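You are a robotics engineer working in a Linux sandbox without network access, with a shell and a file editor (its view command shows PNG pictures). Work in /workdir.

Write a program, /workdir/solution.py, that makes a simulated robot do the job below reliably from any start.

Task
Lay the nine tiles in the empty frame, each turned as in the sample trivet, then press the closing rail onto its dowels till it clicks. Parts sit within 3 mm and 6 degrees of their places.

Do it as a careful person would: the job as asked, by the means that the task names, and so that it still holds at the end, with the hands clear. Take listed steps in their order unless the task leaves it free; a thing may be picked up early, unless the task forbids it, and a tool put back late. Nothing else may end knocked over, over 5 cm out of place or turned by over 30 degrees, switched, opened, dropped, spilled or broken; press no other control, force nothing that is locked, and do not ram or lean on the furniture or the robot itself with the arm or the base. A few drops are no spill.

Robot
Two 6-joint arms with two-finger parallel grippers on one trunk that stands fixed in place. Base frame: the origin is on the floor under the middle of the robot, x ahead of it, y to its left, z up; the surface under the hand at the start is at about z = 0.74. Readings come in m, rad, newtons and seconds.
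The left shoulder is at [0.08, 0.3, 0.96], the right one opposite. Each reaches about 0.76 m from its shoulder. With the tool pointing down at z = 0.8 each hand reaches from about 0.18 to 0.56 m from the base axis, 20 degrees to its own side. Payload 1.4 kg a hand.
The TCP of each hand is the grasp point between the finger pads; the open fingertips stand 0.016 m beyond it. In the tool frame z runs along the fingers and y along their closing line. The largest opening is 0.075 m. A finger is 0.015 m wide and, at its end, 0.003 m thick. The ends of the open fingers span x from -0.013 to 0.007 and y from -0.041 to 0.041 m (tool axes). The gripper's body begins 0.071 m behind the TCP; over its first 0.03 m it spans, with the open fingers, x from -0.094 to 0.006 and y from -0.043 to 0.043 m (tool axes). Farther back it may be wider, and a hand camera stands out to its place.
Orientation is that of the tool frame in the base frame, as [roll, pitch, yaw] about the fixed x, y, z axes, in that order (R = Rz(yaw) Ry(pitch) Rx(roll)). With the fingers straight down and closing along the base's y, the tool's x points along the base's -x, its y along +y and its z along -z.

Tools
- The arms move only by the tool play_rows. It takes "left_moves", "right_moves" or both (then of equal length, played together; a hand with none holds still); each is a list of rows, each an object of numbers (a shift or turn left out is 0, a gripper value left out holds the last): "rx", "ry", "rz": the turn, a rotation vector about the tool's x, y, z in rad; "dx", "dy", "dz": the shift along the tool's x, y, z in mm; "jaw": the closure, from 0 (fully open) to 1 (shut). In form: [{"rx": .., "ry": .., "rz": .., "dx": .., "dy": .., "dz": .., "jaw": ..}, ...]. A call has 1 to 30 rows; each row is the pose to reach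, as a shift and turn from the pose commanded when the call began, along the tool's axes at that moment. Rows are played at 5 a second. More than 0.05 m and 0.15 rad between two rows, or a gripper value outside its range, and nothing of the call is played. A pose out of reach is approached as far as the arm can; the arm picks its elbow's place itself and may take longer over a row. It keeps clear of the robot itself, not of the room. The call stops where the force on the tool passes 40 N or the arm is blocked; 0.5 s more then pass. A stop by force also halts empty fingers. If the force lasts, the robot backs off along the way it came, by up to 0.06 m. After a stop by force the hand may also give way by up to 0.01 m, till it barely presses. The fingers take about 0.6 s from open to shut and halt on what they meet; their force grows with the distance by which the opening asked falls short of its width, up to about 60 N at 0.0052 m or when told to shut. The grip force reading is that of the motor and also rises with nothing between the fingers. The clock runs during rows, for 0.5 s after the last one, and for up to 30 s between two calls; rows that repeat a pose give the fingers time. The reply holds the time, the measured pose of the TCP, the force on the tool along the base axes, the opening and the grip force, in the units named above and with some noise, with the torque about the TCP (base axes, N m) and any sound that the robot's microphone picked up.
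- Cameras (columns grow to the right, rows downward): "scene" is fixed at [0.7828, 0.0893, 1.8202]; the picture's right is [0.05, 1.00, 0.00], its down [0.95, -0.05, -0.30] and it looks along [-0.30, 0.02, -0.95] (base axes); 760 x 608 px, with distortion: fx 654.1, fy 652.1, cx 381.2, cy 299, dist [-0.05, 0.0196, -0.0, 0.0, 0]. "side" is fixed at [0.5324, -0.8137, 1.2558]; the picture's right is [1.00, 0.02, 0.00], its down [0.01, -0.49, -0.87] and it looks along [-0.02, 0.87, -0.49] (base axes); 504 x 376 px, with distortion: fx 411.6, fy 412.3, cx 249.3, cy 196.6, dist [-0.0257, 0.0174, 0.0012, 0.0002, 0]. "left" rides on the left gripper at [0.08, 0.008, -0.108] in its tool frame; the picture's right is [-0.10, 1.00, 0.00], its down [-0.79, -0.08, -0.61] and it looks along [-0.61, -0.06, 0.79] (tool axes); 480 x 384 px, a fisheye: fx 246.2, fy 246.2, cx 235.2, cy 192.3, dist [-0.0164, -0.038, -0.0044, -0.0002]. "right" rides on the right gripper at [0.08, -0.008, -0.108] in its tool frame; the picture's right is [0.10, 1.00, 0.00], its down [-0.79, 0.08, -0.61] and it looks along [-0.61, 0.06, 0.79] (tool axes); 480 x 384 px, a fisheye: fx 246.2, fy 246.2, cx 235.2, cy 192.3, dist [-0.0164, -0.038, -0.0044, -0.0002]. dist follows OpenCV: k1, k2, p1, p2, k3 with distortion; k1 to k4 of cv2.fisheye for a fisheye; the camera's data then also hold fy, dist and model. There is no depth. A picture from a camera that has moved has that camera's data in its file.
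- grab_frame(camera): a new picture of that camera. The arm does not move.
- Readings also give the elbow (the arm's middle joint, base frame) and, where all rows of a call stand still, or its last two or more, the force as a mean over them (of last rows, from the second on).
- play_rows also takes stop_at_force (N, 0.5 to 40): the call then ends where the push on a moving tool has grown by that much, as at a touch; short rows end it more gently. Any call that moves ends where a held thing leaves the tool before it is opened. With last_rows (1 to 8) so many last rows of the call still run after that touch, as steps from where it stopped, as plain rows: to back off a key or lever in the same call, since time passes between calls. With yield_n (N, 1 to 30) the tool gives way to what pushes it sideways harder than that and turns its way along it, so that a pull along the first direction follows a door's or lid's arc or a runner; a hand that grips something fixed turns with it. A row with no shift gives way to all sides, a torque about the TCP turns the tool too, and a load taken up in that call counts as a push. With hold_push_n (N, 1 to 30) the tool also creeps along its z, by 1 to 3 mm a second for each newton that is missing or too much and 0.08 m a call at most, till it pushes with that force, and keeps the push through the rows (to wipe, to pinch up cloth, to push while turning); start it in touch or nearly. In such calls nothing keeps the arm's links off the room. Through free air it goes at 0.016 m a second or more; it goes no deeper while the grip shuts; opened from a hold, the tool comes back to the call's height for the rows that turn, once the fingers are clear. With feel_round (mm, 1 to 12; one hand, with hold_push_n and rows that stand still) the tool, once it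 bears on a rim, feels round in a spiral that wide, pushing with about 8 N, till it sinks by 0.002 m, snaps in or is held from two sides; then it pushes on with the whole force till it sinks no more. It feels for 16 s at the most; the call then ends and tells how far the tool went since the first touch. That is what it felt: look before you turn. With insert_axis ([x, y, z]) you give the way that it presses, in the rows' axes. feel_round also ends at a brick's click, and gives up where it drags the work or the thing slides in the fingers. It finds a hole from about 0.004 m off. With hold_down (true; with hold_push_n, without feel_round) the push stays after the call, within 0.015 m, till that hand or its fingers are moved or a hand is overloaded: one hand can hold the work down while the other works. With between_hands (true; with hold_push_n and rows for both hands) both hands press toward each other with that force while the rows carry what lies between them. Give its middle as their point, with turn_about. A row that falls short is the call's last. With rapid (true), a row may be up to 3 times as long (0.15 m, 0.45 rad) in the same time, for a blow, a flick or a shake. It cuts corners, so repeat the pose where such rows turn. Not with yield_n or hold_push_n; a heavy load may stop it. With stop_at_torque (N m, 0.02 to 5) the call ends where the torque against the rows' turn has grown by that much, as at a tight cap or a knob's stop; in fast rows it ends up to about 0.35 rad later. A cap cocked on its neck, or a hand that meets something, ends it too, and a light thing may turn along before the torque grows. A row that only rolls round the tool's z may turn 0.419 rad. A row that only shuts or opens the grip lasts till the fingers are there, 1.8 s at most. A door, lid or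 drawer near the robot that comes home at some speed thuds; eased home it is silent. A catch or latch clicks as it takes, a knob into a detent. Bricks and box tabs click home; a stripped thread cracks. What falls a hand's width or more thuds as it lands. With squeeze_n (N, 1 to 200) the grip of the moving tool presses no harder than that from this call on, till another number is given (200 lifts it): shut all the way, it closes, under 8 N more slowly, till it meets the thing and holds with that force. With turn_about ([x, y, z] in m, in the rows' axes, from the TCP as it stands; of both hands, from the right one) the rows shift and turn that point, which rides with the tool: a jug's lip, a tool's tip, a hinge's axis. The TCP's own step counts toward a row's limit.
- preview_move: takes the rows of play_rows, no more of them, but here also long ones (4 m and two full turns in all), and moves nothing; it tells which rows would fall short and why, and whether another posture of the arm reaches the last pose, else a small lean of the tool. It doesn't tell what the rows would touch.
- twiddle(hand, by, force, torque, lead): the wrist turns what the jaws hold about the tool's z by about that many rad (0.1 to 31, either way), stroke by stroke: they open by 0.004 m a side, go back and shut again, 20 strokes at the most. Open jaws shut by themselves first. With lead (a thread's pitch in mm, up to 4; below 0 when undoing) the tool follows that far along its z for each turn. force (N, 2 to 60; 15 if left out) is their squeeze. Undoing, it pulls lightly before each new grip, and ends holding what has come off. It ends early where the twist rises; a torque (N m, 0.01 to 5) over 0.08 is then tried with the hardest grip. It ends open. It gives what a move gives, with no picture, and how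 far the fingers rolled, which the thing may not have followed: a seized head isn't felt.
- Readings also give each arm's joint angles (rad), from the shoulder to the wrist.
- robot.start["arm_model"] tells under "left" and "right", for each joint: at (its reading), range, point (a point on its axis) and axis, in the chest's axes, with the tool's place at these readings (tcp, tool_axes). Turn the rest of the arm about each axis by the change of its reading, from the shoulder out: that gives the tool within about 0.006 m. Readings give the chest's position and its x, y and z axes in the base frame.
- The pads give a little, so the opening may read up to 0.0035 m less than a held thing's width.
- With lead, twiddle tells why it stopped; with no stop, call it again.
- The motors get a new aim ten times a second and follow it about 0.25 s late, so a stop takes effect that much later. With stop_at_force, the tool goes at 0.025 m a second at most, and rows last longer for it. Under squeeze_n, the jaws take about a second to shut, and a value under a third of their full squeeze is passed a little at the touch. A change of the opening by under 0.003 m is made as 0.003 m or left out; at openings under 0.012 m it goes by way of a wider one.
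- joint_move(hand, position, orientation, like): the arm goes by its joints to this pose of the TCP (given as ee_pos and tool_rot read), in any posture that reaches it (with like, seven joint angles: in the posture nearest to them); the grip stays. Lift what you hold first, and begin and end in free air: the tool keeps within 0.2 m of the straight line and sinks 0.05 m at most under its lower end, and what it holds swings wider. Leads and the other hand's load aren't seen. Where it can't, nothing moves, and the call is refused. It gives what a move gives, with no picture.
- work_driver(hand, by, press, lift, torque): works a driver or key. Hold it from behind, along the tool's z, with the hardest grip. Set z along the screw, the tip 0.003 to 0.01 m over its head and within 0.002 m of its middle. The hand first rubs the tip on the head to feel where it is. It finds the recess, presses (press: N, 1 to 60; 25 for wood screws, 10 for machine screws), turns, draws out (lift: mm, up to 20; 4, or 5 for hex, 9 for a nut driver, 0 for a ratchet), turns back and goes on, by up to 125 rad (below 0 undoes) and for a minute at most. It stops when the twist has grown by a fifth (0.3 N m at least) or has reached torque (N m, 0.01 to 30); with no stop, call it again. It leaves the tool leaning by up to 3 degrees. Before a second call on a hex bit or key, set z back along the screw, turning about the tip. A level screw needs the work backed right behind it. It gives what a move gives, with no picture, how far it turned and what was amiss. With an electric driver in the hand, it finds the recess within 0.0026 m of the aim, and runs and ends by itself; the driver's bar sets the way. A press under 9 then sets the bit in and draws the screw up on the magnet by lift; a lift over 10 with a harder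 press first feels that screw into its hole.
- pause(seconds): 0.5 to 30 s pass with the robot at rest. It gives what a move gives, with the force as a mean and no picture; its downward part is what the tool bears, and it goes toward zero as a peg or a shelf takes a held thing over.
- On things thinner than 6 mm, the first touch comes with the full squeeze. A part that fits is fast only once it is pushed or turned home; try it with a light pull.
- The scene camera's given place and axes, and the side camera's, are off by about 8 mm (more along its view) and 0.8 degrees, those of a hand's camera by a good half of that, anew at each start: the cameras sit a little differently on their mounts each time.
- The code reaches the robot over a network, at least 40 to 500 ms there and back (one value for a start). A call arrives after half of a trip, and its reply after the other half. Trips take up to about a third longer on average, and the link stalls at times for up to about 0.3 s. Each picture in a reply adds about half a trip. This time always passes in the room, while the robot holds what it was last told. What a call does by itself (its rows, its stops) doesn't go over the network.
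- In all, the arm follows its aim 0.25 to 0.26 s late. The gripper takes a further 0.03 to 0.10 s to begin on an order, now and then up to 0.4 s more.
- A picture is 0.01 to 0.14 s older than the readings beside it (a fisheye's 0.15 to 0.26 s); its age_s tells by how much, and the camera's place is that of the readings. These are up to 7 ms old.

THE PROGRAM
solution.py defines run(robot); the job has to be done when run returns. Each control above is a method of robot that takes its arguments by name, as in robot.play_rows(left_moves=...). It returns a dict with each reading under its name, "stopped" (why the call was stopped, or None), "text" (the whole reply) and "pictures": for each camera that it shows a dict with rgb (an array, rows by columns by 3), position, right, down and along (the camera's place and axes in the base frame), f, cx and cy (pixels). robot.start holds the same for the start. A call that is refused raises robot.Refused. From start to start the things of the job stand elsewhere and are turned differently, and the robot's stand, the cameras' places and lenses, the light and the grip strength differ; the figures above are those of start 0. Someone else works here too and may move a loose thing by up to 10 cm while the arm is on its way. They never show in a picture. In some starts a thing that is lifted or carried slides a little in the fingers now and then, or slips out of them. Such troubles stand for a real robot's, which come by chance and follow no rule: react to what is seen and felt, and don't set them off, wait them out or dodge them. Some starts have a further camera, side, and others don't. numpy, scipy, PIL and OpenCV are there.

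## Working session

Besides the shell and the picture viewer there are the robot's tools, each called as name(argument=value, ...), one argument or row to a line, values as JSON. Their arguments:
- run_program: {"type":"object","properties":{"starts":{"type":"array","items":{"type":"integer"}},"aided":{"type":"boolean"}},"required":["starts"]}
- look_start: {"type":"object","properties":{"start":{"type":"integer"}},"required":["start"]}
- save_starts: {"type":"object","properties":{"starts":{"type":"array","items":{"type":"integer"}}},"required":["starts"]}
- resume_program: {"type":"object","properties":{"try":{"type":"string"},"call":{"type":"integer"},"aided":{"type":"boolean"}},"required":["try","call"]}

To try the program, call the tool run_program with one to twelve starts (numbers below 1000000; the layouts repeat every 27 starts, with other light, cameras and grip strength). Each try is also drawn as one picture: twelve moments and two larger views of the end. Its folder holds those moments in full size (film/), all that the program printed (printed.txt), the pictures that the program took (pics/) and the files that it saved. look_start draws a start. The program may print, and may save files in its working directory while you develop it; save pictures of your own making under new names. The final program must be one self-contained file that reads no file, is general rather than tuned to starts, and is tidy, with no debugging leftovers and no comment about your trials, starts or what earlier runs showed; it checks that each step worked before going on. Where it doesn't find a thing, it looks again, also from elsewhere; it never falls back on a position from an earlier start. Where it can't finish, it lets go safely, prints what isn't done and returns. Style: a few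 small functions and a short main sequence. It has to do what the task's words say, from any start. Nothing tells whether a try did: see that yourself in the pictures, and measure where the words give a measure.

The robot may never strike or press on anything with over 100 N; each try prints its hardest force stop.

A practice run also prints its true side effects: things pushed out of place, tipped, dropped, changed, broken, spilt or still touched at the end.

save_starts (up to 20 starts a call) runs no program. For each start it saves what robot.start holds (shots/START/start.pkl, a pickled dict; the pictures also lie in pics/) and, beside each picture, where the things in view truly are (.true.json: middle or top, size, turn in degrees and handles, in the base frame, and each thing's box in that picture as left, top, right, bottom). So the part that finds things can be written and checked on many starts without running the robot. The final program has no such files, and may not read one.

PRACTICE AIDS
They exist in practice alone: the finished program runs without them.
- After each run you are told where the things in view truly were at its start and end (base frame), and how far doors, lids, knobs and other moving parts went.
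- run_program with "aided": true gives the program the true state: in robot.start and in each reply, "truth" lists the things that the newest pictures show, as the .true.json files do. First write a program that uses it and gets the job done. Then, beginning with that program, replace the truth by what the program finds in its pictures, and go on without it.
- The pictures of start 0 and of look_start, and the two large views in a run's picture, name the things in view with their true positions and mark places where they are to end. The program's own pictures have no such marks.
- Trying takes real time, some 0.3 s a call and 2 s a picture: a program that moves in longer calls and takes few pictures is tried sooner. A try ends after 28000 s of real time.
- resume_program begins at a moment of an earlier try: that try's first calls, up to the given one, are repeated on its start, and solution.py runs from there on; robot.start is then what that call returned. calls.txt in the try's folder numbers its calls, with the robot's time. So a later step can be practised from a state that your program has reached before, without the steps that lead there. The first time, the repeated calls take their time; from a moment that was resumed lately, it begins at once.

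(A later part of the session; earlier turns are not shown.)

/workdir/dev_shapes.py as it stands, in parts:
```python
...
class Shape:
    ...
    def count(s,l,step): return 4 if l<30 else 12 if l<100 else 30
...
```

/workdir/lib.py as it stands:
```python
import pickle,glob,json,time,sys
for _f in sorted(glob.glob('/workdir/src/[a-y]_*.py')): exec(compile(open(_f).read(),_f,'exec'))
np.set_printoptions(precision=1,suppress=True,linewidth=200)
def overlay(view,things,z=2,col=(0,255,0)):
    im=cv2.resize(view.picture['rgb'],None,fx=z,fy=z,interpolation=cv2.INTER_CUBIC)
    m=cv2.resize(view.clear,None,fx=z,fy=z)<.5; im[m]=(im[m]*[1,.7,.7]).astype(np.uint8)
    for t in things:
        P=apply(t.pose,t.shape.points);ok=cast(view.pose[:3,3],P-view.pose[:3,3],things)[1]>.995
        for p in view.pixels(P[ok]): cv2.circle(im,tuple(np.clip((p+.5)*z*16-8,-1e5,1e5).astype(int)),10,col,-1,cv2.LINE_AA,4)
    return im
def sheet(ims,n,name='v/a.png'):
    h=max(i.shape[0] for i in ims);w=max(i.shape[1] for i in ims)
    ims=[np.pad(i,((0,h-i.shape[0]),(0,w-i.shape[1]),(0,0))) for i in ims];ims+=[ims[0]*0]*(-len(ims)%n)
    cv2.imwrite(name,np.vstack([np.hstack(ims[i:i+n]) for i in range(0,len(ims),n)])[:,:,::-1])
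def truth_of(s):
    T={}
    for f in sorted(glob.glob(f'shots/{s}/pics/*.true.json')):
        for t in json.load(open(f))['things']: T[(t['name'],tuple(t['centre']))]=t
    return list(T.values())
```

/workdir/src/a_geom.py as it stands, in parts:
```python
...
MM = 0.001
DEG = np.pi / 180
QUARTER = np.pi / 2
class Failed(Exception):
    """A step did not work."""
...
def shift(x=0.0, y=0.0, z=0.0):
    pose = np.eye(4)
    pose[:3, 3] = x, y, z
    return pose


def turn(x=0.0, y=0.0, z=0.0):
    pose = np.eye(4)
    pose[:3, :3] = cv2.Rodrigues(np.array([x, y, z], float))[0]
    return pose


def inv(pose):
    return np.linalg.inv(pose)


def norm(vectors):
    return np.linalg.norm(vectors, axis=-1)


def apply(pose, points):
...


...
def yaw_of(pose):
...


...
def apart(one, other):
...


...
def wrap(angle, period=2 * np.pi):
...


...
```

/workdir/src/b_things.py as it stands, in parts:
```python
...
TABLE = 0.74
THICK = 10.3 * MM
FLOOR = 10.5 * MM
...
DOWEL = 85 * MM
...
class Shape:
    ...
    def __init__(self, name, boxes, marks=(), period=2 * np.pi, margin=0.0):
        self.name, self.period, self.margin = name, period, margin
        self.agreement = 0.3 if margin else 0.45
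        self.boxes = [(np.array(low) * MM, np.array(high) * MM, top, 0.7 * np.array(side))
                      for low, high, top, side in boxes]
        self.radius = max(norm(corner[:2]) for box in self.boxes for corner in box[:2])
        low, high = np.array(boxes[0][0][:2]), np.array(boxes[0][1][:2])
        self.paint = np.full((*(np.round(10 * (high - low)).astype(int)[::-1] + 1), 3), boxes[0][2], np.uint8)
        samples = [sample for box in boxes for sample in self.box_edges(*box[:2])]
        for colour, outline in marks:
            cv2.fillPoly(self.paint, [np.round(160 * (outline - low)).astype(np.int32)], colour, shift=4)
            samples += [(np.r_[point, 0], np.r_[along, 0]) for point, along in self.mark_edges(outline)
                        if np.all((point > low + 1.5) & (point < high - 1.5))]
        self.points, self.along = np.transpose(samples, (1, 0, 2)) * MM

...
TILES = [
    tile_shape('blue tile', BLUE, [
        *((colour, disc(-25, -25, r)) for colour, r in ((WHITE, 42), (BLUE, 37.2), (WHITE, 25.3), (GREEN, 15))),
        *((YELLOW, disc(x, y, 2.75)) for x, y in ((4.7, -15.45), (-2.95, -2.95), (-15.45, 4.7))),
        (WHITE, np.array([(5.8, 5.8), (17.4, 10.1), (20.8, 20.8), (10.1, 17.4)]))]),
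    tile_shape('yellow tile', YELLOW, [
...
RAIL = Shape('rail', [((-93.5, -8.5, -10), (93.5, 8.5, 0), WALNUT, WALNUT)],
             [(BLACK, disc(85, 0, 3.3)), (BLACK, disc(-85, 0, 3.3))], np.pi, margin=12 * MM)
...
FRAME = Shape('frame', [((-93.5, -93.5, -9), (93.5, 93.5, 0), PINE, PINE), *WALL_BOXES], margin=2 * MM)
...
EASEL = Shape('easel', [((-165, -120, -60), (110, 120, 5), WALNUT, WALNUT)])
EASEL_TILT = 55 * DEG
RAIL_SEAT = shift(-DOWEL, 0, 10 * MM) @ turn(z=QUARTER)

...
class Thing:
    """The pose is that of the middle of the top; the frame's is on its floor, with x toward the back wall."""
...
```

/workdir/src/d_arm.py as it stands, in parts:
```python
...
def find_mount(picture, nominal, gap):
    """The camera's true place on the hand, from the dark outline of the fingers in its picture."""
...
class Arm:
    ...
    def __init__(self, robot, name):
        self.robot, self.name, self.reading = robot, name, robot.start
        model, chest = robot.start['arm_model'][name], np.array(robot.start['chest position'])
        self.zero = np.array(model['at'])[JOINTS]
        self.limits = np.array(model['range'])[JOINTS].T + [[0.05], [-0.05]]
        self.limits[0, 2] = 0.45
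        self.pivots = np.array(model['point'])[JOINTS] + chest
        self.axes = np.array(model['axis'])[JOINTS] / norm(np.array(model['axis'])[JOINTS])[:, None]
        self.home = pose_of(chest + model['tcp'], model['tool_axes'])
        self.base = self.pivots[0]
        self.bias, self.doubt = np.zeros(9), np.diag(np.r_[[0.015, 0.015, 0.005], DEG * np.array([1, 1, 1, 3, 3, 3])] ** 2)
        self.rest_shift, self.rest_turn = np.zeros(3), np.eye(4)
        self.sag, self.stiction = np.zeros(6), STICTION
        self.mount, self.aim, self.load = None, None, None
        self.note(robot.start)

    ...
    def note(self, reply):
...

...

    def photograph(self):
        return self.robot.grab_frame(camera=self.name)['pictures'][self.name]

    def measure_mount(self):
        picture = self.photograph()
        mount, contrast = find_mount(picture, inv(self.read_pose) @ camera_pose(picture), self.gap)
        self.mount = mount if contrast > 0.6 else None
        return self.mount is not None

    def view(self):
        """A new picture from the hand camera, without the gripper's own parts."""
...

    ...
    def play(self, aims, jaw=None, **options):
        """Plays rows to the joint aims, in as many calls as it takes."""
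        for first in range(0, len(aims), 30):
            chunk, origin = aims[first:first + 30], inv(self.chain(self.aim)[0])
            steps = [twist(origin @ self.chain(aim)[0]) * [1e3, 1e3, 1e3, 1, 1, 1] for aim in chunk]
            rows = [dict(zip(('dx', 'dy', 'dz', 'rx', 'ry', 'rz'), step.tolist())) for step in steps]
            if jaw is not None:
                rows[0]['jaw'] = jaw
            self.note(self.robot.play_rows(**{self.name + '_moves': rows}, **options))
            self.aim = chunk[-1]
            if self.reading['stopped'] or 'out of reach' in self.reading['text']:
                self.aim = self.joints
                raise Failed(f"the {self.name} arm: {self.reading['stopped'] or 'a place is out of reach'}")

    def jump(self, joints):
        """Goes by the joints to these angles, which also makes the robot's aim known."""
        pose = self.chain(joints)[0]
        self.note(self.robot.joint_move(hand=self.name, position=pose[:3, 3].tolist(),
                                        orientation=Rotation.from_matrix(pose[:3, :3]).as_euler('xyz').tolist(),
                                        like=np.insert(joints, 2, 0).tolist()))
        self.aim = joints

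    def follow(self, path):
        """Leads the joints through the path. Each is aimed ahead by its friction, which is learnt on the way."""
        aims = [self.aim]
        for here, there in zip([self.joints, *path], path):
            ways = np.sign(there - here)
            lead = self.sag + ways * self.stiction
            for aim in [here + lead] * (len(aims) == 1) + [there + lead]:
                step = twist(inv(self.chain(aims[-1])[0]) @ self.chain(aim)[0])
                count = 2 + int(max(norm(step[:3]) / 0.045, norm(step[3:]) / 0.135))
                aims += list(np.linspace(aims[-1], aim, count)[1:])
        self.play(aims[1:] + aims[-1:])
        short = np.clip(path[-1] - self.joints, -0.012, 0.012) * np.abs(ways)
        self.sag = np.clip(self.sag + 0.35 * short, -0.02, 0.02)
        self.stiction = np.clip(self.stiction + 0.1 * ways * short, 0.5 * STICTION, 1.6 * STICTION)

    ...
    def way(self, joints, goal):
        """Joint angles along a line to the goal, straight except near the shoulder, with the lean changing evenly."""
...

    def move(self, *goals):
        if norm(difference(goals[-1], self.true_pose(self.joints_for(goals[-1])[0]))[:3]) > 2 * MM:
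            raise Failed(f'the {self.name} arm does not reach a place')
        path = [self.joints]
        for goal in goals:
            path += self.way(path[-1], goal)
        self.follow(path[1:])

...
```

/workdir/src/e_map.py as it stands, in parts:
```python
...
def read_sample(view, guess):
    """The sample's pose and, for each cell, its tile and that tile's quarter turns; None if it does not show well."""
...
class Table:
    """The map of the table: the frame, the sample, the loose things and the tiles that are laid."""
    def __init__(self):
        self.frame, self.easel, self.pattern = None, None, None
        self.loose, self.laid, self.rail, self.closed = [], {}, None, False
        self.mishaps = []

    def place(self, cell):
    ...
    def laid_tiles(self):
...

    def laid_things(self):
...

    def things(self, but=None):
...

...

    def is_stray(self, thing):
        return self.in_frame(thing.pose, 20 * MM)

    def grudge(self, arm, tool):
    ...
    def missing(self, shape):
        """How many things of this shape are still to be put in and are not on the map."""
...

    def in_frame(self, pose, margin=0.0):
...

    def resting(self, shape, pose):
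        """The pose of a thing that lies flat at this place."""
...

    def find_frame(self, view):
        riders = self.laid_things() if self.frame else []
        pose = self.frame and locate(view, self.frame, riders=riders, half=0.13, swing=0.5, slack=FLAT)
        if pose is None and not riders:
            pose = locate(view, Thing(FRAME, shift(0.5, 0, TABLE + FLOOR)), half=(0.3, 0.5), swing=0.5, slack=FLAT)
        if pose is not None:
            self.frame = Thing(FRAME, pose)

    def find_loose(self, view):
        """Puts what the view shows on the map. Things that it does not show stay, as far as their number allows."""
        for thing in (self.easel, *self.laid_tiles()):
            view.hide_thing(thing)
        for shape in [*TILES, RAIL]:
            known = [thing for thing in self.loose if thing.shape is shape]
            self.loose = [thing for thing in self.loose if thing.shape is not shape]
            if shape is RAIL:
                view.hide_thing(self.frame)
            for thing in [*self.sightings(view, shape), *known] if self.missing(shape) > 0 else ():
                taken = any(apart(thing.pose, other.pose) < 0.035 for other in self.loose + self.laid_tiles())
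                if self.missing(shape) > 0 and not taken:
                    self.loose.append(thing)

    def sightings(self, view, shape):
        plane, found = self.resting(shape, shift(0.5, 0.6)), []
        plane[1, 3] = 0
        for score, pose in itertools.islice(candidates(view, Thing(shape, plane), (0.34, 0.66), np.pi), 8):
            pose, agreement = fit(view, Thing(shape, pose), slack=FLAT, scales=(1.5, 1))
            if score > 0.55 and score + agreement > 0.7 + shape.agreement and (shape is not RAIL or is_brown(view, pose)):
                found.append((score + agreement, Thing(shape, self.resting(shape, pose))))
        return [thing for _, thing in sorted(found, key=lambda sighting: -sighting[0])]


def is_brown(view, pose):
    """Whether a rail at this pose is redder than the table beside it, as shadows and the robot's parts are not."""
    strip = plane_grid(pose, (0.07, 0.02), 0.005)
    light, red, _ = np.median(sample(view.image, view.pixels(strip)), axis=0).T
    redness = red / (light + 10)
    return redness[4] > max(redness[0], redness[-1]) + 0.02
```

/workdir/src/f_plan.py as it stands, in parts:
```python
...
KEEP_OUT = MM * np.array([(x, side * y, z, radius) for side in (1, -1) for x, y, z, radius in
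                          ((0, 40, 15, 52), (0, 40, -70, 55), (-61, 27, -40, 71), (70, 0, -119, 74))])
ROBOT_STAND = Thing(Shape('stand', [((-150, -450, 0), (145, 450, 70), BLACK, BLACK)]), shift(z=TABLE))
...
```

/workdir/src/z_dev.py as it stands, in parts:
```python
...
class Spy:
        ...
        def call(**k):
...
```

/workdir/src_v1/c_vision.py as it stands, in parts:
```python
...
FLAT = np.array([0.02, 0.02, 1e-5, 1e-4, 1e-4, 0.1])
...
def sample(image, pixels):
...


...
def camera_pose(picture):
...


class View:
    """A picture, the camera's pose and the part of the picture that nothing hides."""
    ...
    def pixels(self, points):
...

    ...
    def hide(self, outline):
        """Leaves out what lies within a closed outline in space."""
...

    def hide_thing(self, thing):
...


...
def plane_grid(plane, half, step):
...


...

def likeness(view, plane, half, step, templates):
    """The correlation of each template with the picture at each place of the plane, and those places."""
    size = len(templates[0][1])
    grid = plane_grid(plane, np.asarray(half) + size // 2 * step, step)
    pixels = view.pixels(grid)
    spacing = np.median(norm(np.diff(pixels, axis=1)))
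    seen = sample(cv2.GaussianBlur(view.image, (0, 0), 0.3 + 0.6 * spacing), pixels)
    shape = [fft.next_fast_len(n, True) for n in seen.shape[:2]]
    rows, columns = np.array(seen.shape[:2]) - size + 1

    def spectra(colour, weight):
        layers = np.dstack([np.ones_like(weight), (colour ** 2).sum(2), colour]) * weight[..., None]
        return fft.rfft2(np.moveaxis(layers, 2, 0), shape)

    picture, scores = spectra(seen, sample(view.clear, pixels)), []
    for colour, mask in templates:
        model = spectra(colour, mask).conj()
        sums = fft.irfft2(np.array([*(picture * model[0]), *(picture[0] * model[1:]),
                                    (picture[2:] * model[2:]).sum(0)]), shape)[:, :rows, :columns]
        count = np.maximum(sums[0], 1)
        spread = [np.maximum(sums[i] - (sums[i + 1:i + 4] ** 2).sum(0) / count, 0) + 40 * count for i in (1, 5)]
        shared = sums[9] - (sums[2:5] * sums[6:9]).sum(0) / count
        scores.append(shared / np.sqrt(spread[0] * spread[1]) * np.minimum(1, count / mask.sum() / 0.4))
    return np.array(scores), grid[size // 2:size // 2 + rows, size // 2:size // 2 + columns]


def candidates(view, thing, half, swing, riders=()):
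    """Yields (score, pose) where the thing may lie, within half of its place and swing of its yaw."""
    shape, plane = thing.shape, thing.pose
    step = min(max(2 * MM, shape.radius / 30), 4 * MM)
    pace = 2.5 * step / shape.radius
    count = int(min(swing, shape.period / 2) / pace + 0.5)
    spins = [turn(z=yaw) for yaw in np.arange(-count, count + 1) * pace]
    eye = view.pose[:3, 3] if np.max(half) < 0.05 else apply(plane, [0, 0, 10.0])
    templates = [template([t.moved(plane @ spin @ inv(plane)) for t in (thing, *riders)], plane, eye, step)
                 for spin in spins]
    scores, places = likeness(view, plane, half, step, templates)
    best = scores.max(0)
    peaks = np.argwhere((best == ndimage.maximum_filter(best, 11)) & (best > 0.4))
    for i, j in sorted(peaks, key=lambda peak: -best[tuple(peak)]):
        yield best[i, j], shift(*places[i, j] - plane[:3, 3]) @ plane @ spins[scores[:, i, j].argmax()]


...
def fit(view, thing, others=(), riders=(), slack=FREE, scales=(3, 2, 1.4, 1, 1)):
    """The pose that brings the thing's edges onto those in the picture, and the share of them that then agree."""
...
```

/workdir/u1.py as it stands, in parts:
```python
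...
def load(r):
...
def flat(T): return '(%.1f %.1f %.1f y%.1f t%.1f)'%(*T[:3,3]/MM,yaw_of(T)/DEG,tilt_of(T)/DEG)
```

View /workdir/v/a.png

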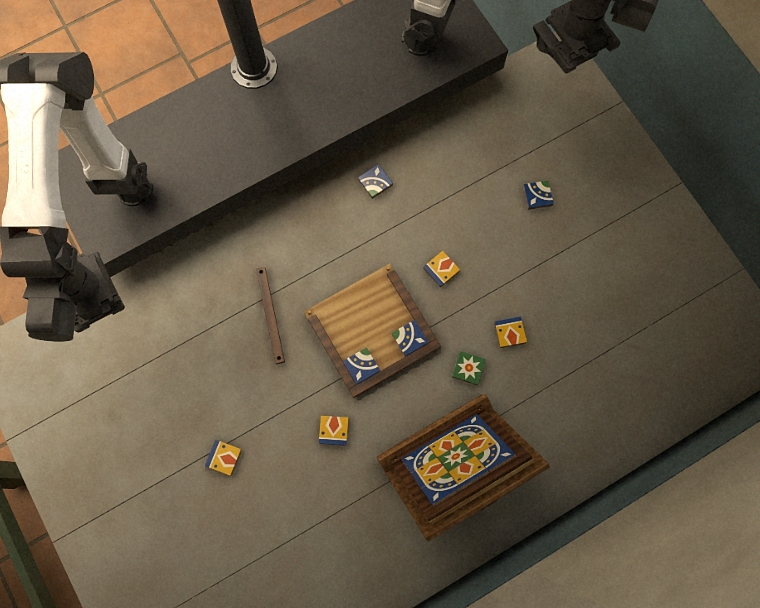

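```bash
cd /workdir; cat > t11.py <<'E'
exec(open('u1.py').read())
import warnings;warnings.simplefilter('ignore')
O0=OPPONENT.copy()
def show(tag,c,true,frame):
    global OPPONENT
    line=[]
    for w in ((1,1,1),(.5,2.5,1),(.25,3,.5)):
        OPPONENT=O0*np.float32(w)
        v=View(c,camera_pose(c));v.hide_thing(frame)
        v.hide_thing(Thing(EASEL,shift(.28,0,.12)@frame.pose@turn(y=-EASEL_TILT)))
        good=[];bad=[]
        for score,pose in itertools.islice(candidates(v,Thing(RAIL,shift(.5,0,.75)),(0.34,0.66),np.pi),8):
            pose,ag=fit(v,Thing(RAIL,pose),slack=FLAT,scales=(1.5,1))
            strip = plane_grid(pose, (0.07, 0.02), 0.005)
            light, red, _ = (np.median(sample(v.image, v.pixels(strip)), axis=0)/w).T
            r = red / (light + 10);r=r[4]-max(r[0],r[-1])
            if norm(pose[:2,3]-true)<.05: good.append((score,ag))
            elif r>.02: bad.append((score,ag))
        line.append('%.2f/%.2f vs %.2f/%.2f |'%(*max(good,default=(0,0)),*max(bad,default=(0,0))))
    OPPONENT=O0
    print(tag,*line,flush=True)
for s in range(27):
    st=pickle.load(open(f'shots/{s}/start.pkl','rb'));T=truth_of(s)
    true=[t['centre'][:2] for t in T if 'rail' in t['name']][0]
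    c=st['pictures']['scene'];tb=Table();tb.find_frame(View(c,camera_pose(c)))
    show(s,c,true,tb.frame)
    if s in (0,1,2,5,9,14,19,21):
        st,LOG,PICS=load('015_start%d'%s)
        show('  run',PICS[0],true,tb.frame)
E
timeout 570 python3 t11.py
```

```text
0 0.71/0.50 vs 0.00/0.00 | 0.57/0.61 vs 0.00/0.00 | 0.70/0.75 vs 0.00/0.00 |
  run 0.72/0.73 vs 0.00/0.00 | 0.63/0.75 vs 0.00/0.00 | 0.73/0.66 vs 0.00/0.00 |
1 0.73/0.89 vs 0.00/0.00 | 0.77/0.99 vs 0.00/0.00 | 0.84/0.94 vs 0.45/0.53 |
  run 0.74/0.86 vs 0.00/0.00 | 0.77/0.99 vs 0.00/0.00 | 0.84/0.98 vs 0.45/0.53 |
2 0.00/0.00 vs 0.00/0.00 | 0.00/0.00 vs 0.58/0.35 | 0.52/0.43 vs 0.79/1.00 |
  run 0.58/0.91 vs 0.00/0.00 | 0.62/0.80 vs 0.55/0.21 | 0.77/0.65 vs 0.79/1.00 |
3 0.72/0.89 vs 0.00/0.00 | 0.69/0.65 vs 0.00/0.00 | 0.78/0.59 vs 0.00/0.00 |
4 0.60/0.47 vs 0.00/0.00 | 0.68/0.69 vs 0.00/0.00 | 0.75/0.85 vs 0.00/0.00 |
5 0.67/0.35 vs 0.00/0.00 | 0.69/0.82 vs 0.00/0.00 | 0.78/0.82 vs 0.00/0.00 |
  run 0.67/0.54 vs 0.00/0.00 | 0.70/0.87 vs 0.00/0.00 | 0.79/0.79 vs 0.00/0.00 |
6 0.54/0.31 vs 0.00/0.00 | 0.70/0.56 vs 0.00/0.00 | 0.80/0.69 vs 0.00/0.00 |
7 0.74/0.50 vs 0.00/0.00 | 0.56/0.72 vs 0.49/0.02 | 0.73/0.87 vs 0.73/0.00 |
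8 0.67/0.62 vs 0.00/0.00 | 0.67/0.52 vs 0.54/0.21 | 0.80/0.68 vs 0.79/0.84 |
9 0.58/0.46 vs 0.49/0.22 | 0.68/0.77 vs 0.60/0.00 | 0.76/0.93 vs 0.82/0.00 |
  run 0.47/0.36 vs 0.00/0.00 | 0.64/0.54 vs 0.57/0.00 | 0.75/0.89 vs 0.81/0.00 |
10 0.66/0.79 vs 0.00/0.00 | 0.68/0.93 vs 0.00/0.00 | 0.77/0.89 vs 0.00/0.00 |
11 0.81/0.73 vs 0.00/0.00 | 0.83/0.73 vs 0.00/0.00 | 0.86/0.80 vs 0.40/0.51 |
12 0.57/0.91 vs 0.56/0.43 | 0.61/0.93 vs 0.56/0.00 | 0.78/0.85 vs 0.76/0.00 |
13 0.58/0.39 vs 0.00/0.00 | 0.71/0.51 vs 0.00/0.00 | 0.80/0.81 vs 0.00/0.00 |
14 0.77/0.78 vs 0.00/0.00 | 0.81/0.98 vs 0.00/0.00 | 0.85/0.98 vs 0.47/0.14 |
  run 0.76/0.79 vs 0.00/0.00 | 0.80/0.97 vs 0.00/0.00 | 0.84/0.87 vs 0.48/0.15 |
15 0.81/0.99 vs 0.00/0.00 | 0.79/0.98 vs 0.00/0.00 | 0.83/0.90 vs 0.51/0.29 |
16 0.59/0.47 vs 0.00/0.00 | 0.69/0.47 vs 0.51/0.00 | 0.78/0.79 vs 0.75/0.00 |
17 0.80/0.95 vs 0.00/0.00 | 0.82/0.98 vs 0.52/0.00 | 0.85/0.86 vs 0.77/0.00 |
18 0.75/0.71 vs 0.57/0.38 | 0.64/0.80 vs 0.55/0.00 | 0.75/0.84 vs 0.79/1.00 |
19 0.72/0.61 vs 0.00/0.00 | 0.61/0.71 vs 0.51/0.05 | 0.76/0.74 vs 0.77/0.00 |
  run 0.72/0.60 vs 0.00/0.00 | 0.61/0.72 vs 0.52/0.07 | 0.76/0.80 vs 0.78/0.00 |
20 0.74/0.21 vs 0.00/0.00 | 0.61/0.64 vs 0.00/0.00 | 0.78/0.87 vs 0.77/1.00 |
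21 0.77/0.97 vs 0.00/0.00 | 0.76/0.88 vs 0.55/0.00 | 0.81/0.83 vs 0.79/0.00 |
  run 0.77/0.94 vs 0.00/0.00 | 0.76/0.95 vs 0.00/0.00 | 0.81/0.88 vs 0.00/0.00 |
22 0.62/0.25 vs 0.00/0.00 | 0.68/0.70 vs 0.49/0.00 | 0.76/0.84 vs 0.75/0.00 |
23 0.65/0.40 vs 0.00/0.00 | 0.57/0.49 vs 0.55/0.16 | 0.75/0.53 vs 0.78/0.90 |
24 0.75/0.59 vs 0.00/0.00 | 0.69/0.83 vs 0.00/0.00 | 0.79/0.85 vs 0.00/0.00 |
25 0.66/0.46 vs 0.00/0.00 | 0.60/0.63 vs 0.00/0.00 | 0.73/0.81 vs 0.00/0.00 |
26 0.00/0.00 vs 0.00/0.00 | 0.00/0.00 vs 0.00/0.00 | 0.44/0.28 vs 0.44/0.32 |
```

```bash
cd /workdir; cp -r src src_v2; python3 - <<'E'
import re
def sub(f,a,b,n=1):
    s=open('src/'+f).read();assert s.count(a)>=1,(f,a);open('src/'+f,'w').write(s.replace(a,b) if n==0 else s.replace(a,b,n))
# things
sub('b_things.py',"self.agreement = 0.3 if margin else 0.45","self.agreement = 0.35 if margin else 0.45")
sub('b_things.py',"RAIL_SEAT = shift(-DOWEL, 0, 10 * MM) @ turn(z=QUARTER)","RAIL_SEAT = shift(-84.3 * MM, 0, 10.7 * MM) @ turn(z=QUARTER)")
# vision
sub('c_vision.py',"def likeness(view, plane, half, step, templates):","def likeness(view, plane, half, step, templates, tint=1):")
sub('c_vision.py',"""        layers = np.dstack([np.ones_like(weight), (colour ** 2).sum(2), colour]) * weight[..., None]""",
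"""        colour = colour * np.float32(tint)
        layers = np.dstack([np.ones_like(weight), (colour ** 2).sum(2), colour]) * weight[..., None]""")
sub('c_vision.py',"def candidates(view, thing, half, swing, riders=()):","def candidates(view, thing, half, swing, riders=(), tint=1):")
sub('c_vision.py',"likeness(view, plane, half, step, templates)\n    best","likeness(view, plane, half, step, templates, tint)\n    best")
# arm
sub('d_arm.py',"""    def photograph(self):""","""    def call(self, control, **arguments):
        try:
            self.note(getattr(self.robot, control)(**arguments))
        except self.robot.Refused as refusal:
            raise Failed(f'the {self.name} arm: {refusal}') from None

    def photograph(self):""")
sub('d_arm.py',"""        picture = self.photograph()
        mount, contrast = find_mount(picture, inv(self.read_pose) @ camera_pose(picture), self.gap)
        self.mount = mount if contrast > 0.6 else None
        return self.mount is not None
""","""        \"\"\"Takes the camera's place from a new picture if the fingers stand out better than before.\"\"\"
        picture = self.photograph()
        mount, contrast = find_mount(picture, inv(self.read_pose) @ camera_pose(picture), self.gap)
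        if contrast > self.contrast:
            self.mount, self.contrast = mount, contrast
""")
sub('d_arm.py',"self.mount, self.aim, self.load = None, None, None","self.mount, self.contrast, self.aim, self.load = None, -1.0, None, None")
sub('d_arm.py',"""            self.note(self.robot.play_rows(**{self.name + '_moves': rows}, **options))
            self.aim = chunk[-1]
            if self.reading['stopped'] or 'out of reach' in self.reading['text']:
                self.aim = self.joints
                raise Failed(f"the {self.name} arm: {self.reading['stopped'] or 'a place is out of reach'}")
""","""            self.call('play_rows', **{self.name + '_moves': rows}, **options)
            self.aim = chunk[-1]
            if self.reading['stopped']:
                self.aim = self.joints
                raise Failed(f"the {self.name} arm stopped: {self.reading['stopped']}")
            if 'out of reach' in self.reading['text']:
                self.aim = self.joints
                with suppress(Failed):
                    self.jump(self.joints)
""")
sub('d_arm.py',"""        self.note(self.robot.joint_move(hand=self.name, position=pose[:3, 3].tolist(),
                                        orientation=Rotation.from_matrix(pose[:3, :3]).as_euler('xyz').tolist(),
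                                        like=np.insert(joints, 2, 0).tolist()))
""","""        self.call('joint_move', hand=self.name, position=pose[:3, 3].tolist(), like=np.insert(joints, 2, 0).tolist(),
                  orientation=Rotation.from_matrix(pose[:3, :3]).as_euler('xyz').tolist())
""")
sub('d_arm.py',"""    def follow(self, path):
        \"\"\"Leads the joints through the path. Each is aimed ahead by its friction, which is learnt on the way.\"\"\"""",
"""    def follow(self, path, free=True, **options):
        \"\"\"Leads the joints through the path. Each is aimed ahead by its friction, which is learnt in free air.\"\"\"""")
sub('d_arm.py',"self.play(aims[1:] + aims[-1:])\n        short = np.clip(path[-1] - self.joints, -0.012, 0.012) * np.abs(ways)",
"self.play(aims[1:] + aims[-1:], **options)\n        short = np.clip(path[-1] - self.joints, -0.012, 0.012) * np.abs(ways) * free")
sub('d_arm.py',"def move(self, *goals):","def move(self, *goals, **options):")
sub('d_arm.py',"self.follow(path[1:])","self.follow(path[1:], **options)")
sub('f_plan.py',"((0, 40, 15, 52), (0, 40, -70, 55), (-61, 27, -40, 71), (70, 0, -119, 74))","((0, 40, 15, 57), (0, 40, -70, 60), (-61, 27, -40, 76), (70, 0, -119, 79))")
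s=open('src/e_map.py').read()
a=s.index('    def find_frame');b=s.index('def is_brown')
s=s[:a]+'''    def find_frame(self, view):
        """Puts the frame on the map if the view shows it, leaving out the shadow behind its back wall."""
        guess, half = (self.frame, 0.13) if self.frame else (Thing(FRAME, shift(0.5, 0, TABLE + FLOOR)), (0.3, 0.5))
        score, pose = next(candidates(view, guess, half, 0.5, self.laid_things()), (0, None))
        if score > 0.66:
            view.hide(apply(pose, MM * np.array([(86, -100, 0), (112, -100, 0), (112, 100, 0), (86, 100, 0)])))
            self.frame = Thing(FRAME, pose)
            self.frame.pose = fit(view, self.frame, riders=self.laid_things(), slack=FLAT)[0]
        return self.frame is not None

    def find_sample(self, view):
        reading = read_sample(view, shift(0.25, 0, 0.12) @ self.frame.pose @ turn(y=-EASEL_TILT))
        if reading:
            self.easel, self.pattern = Thing(EASEL, reading[0]), reading[1]
        return self.pattern is not None

    def find_loose(self, view, thorough=False):
        """Puts what the view shows on the map. Things that it does not show stay, as far as their number allows."""
        for thing in (self.easel, *([] if thorough else self.laid_tiles())):
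            view.hide_thing(thing)
        for shape in [*TILES, RAIL]:
            known = [thing for thing in self.loose if thing.shape is shape]
            self.loose = [thing for thing in self.loose if thing.shape is not shape]
            if shape is RAIL:
                view.hide_thing(self.frame)
            for thing in [*self.sightings(view, shape), *known] if self.missing(shape) > 0 else ():
                if self.missing(shape) > 0 and not any(is_same(thing, other) for other in self.things()):
                    self.loose.append(thing)

    def sightings(self, view, shape):
        """The things of this shape that the view shows, the clearest first."""
        plane, found = shift(0.5, 0, TABLE + THICK), []
        tint = (0.25, 3, 0.5) if shape is RAIL else 1
        for score, pose in itertools.islice(candidates(view, Thing(shape, plane), (0.34, 0.66), np.pi, tint=tint), 10):
            pose, agreement = fit(view, Thing(shape, pose), slack=FLAT, scales=(1.5, 1))
            agreement -= 0.25 * sum(apart(pose, other) < 0.02 for other in self.misses)
            shown = sample(view.clear, view.pixels(apply(pose, shape.points))[None]).mean()
            if score > 0.55 and shown > 0.7 and (is_brown(view, pose) and score + agreement > 0.95 if shape is RAIL
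                                                 else score + agreement > 1.15):
                found.append((score + agreement, Thing(shape, self.resting(shape, pose))))
        return [thing for _, thing in sorted(found, key=lambda sighting: -sighting[0])]


def is_same(one, other):
    return (one.shape is other.shape and apart(one.pose, other.pose) < 0.03
            and abs(wrap(yaw_of(one.pose) - yaw_of(other.pose), one.shape.period)) < 20 * DEG)


'''+s[b:]
s=s.replace("        self.mishaps = []\n","        self.mishaps, self.misses = [], []\n")
s=s.replace('''    def is_stray(self, thing):
        return self.in_frame(thing.pose, 20 * MM)
''','''    def strays(self):
        return [thing for thing in self.loose if self.in_frame(thing.pose, 20 * MM)]

    def foremost(self):
        """The laid cells that have no tile in front of them."""
        return [(row, column) for row, column in self.laid if (row - 1, column) not in self.laid]
''')
open('src/e_map.py','w').write(s)
E
cat > t8.py <<'E'
exec(open('u1.py').read())
ims=[]
def test(s,c):
    v=View(c,camera_pose(c));T=truth_of(s)
    t=time.time();tb=Table();tb.find_frame(v);tb.find_sample(v)
    tb.find_loose(v)
    bad=[th.shape.name for th in tb.loose if not [t for t in T if th.shape.name in t['name'] and norm(np.array(t['centre'][:2])-th.pose[:2,3])<.05]]
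    ex=[len(tb.sightings(v,RAIL))]
    print(s,''.join(a.name[0]+str(b) for a,b in tb.pattern.values()),flat(tb.frame.pose),[tb.missing(x) for x in TILES+[RAIL]],bad,ex,'%.1f'%(time.time()-t),flush=True)
    return overlay(v,tb.things(),1)
for s in range(27):
    st=pickle.load(open(f'shots/{s}/start.pkl','rb'));im=test(s,st['pictures']['scene'])
    if s in (0,12,20,23): ims.append(im)
    if s in (2,9): test(s,load('015_start%d'%s)[2][0])
sheet(ims,2)
E
timeout 570 python3 t8.py
```

```text
0 b0b3y3y0y2g0b1b2y1 (500.2 49.7 750.5 y-0.0 t0.0) [0, 1, 0, 0] [] [1] 4.0
1 b0b3y3y0y2g0b1b2y1 (498.4 -162.2 750.5 y-0.6 t0.0) [0, 0, 0, 0] [] [1] 3.9
2 b0b3y3y0y2g0b1b2y1 (477.2 -49.3 750.5 y-0.4 t0.0) [0, 0, 0, 1] [] [0] 3.9
2 b0b3y3y0y2g0b1b2y1 (477.1 -49.1 750.5 y-0.3 t0.0) [0, 0, 0, 0] [] [1] 4.3
3 b0b3y3y0y2g0b1b2y1 (461.6 -51.4 750.5 y-0.1 t0.0) [0, 0, 0, 0] [] [1] 4.3
4 b0b3y3y0y2g0b1b2y1 (495.2 -46.4 750.5 y-0.7 t0.0) [0, 1, 0, 0] [] [1] 4.2
5 b0b3y3y0y2g0b1b2y1 (502.3 -88.2 750.5 y1.1 t0.0) [0, 0, 0, 0] [] [1] 3.8
6 b0b3y3y0y2g0b1b2y1 (476.2 -51.6 750.5 y0.3 t0.0) [0, 2, 0, 0] [] [1] 3.8
7 b0b3y3y0y2g0b1b2y1 (499.3 -159.0 750.5 y-0.0 t0.0) [0, 0, 0, 0] [] [1] 3.7
8 b0b3y3y0y2g0b1b2y1 (461.3 5.1 750.5 y-0.2 t0.0) [0, 0, 0, 0] [] [1] 3.8
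9 b0b3y3y0y2g0b1b2y1 (481.9 -72.0 750.5 y1.2 t0.0) [0, 0, 0, 0] [] [1] 3.9
9 b0b3y3y0y2g0b1b2y1 (481.9 -71.6 750.5 y1.2 t0.0) [0, 0, 0, 0] [] [1] 3.9
10 b0b3y3y0y2g0b1b2y1 (477.5 -152.8 750.5 y-0.4 t0.0) [0, 0, 0, 0] [] [1] 3.9
11 b0b3y3y0y2g0b1b2y1 (521.9 -107.8 750.5 y0.9 t0.0) [0, 0, 0, 0] [] [1] 3.9
12 b0b3y3y0y2g0b1b2y1 (536.0 -52.1 750.5 y1.0 t0.0) [1, 2, 0, 0] [] [1] 3.9
13 b0b3y3y0y2g0b1b2y1 (478.7 -50.3 750.5 y0.1 t0.0) [1, 1, 0, 0] [] [1] 4.0
14 b0b3y3y0y2g0b1b2y1 (537.1 -107.7 750.5 y0.4 t0.0) [0, 0, 0, 0] [] [1] 4.0
15 b0b3y3y0y2g0b1b2y1 (473.2 48.4 750.5 y-0.1 t0.0) [0, 0, 0, 0] [] [1] 4.4
16 b0b3y3y0y2g0b1b2y1 (491.6 -99.2 750.5 y0.9 t0.0) [0, 0, 0, 0] [] [1] 3.9
17 b0b3y3y0y2g0b1b2y1 (481.6 2.7 750.5 y-0.0 t0.0) [0, 0, 0, 0] [] [1] 4.1
18 b0b3y3y0y2g0b1b2y1 (477.4 47.8 750.5 y-0.0 t0.0) [0, 0, 0, 0] [] [1] 4.3
19 b0b3y3y0y2g0b1b2y1 (515.6 -68.3 750.5 y-0.2 t0.0) [0, 0, 0, 0] [] [1] 4.0
20 b0b3y3y0y2g0b1b2y1 (471.7 38.2 750.5 y0.9 t0.0) [1, 0, 0, 0] [] [1] 3.7
21 b0b3y3y0y2g0b1b2y1 (479.4 39.9 750.5 y-0.3 t0.0) [0, 0, 0, 0] [] [1] 3.8
22 b0b3y3y0y2g0b1b2y1 (472.6 50.8 750.5 y-0.9 t0.0) [1, 1, 0, 0] [] [1] 4.1
23 b0b3y3y0y2g0b1b2y1 (521.6 -175.7 750.5 y0.4 t0.0) [0, 0, 0, 0] [] [1] 4.0
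24 b0b3y3y0y2g0b1b2y1 (477.6 -44.5 750.5 y1.3 t0.0) [0, 0, 0, 0] [] [1] 4.1
25 b0b3y3y0y2g0b1b2y1 (487.3 -46.3 750.5 y-0.8 t0.0) [0, 0, 0, 0] [] [1] 4.5
26 b0b3y3y0y2g0b1b2y1 (476.8 -106.0 750.5 y0.0 t0.0) [0, 0, 0, 1] [] [0] 4.5
```

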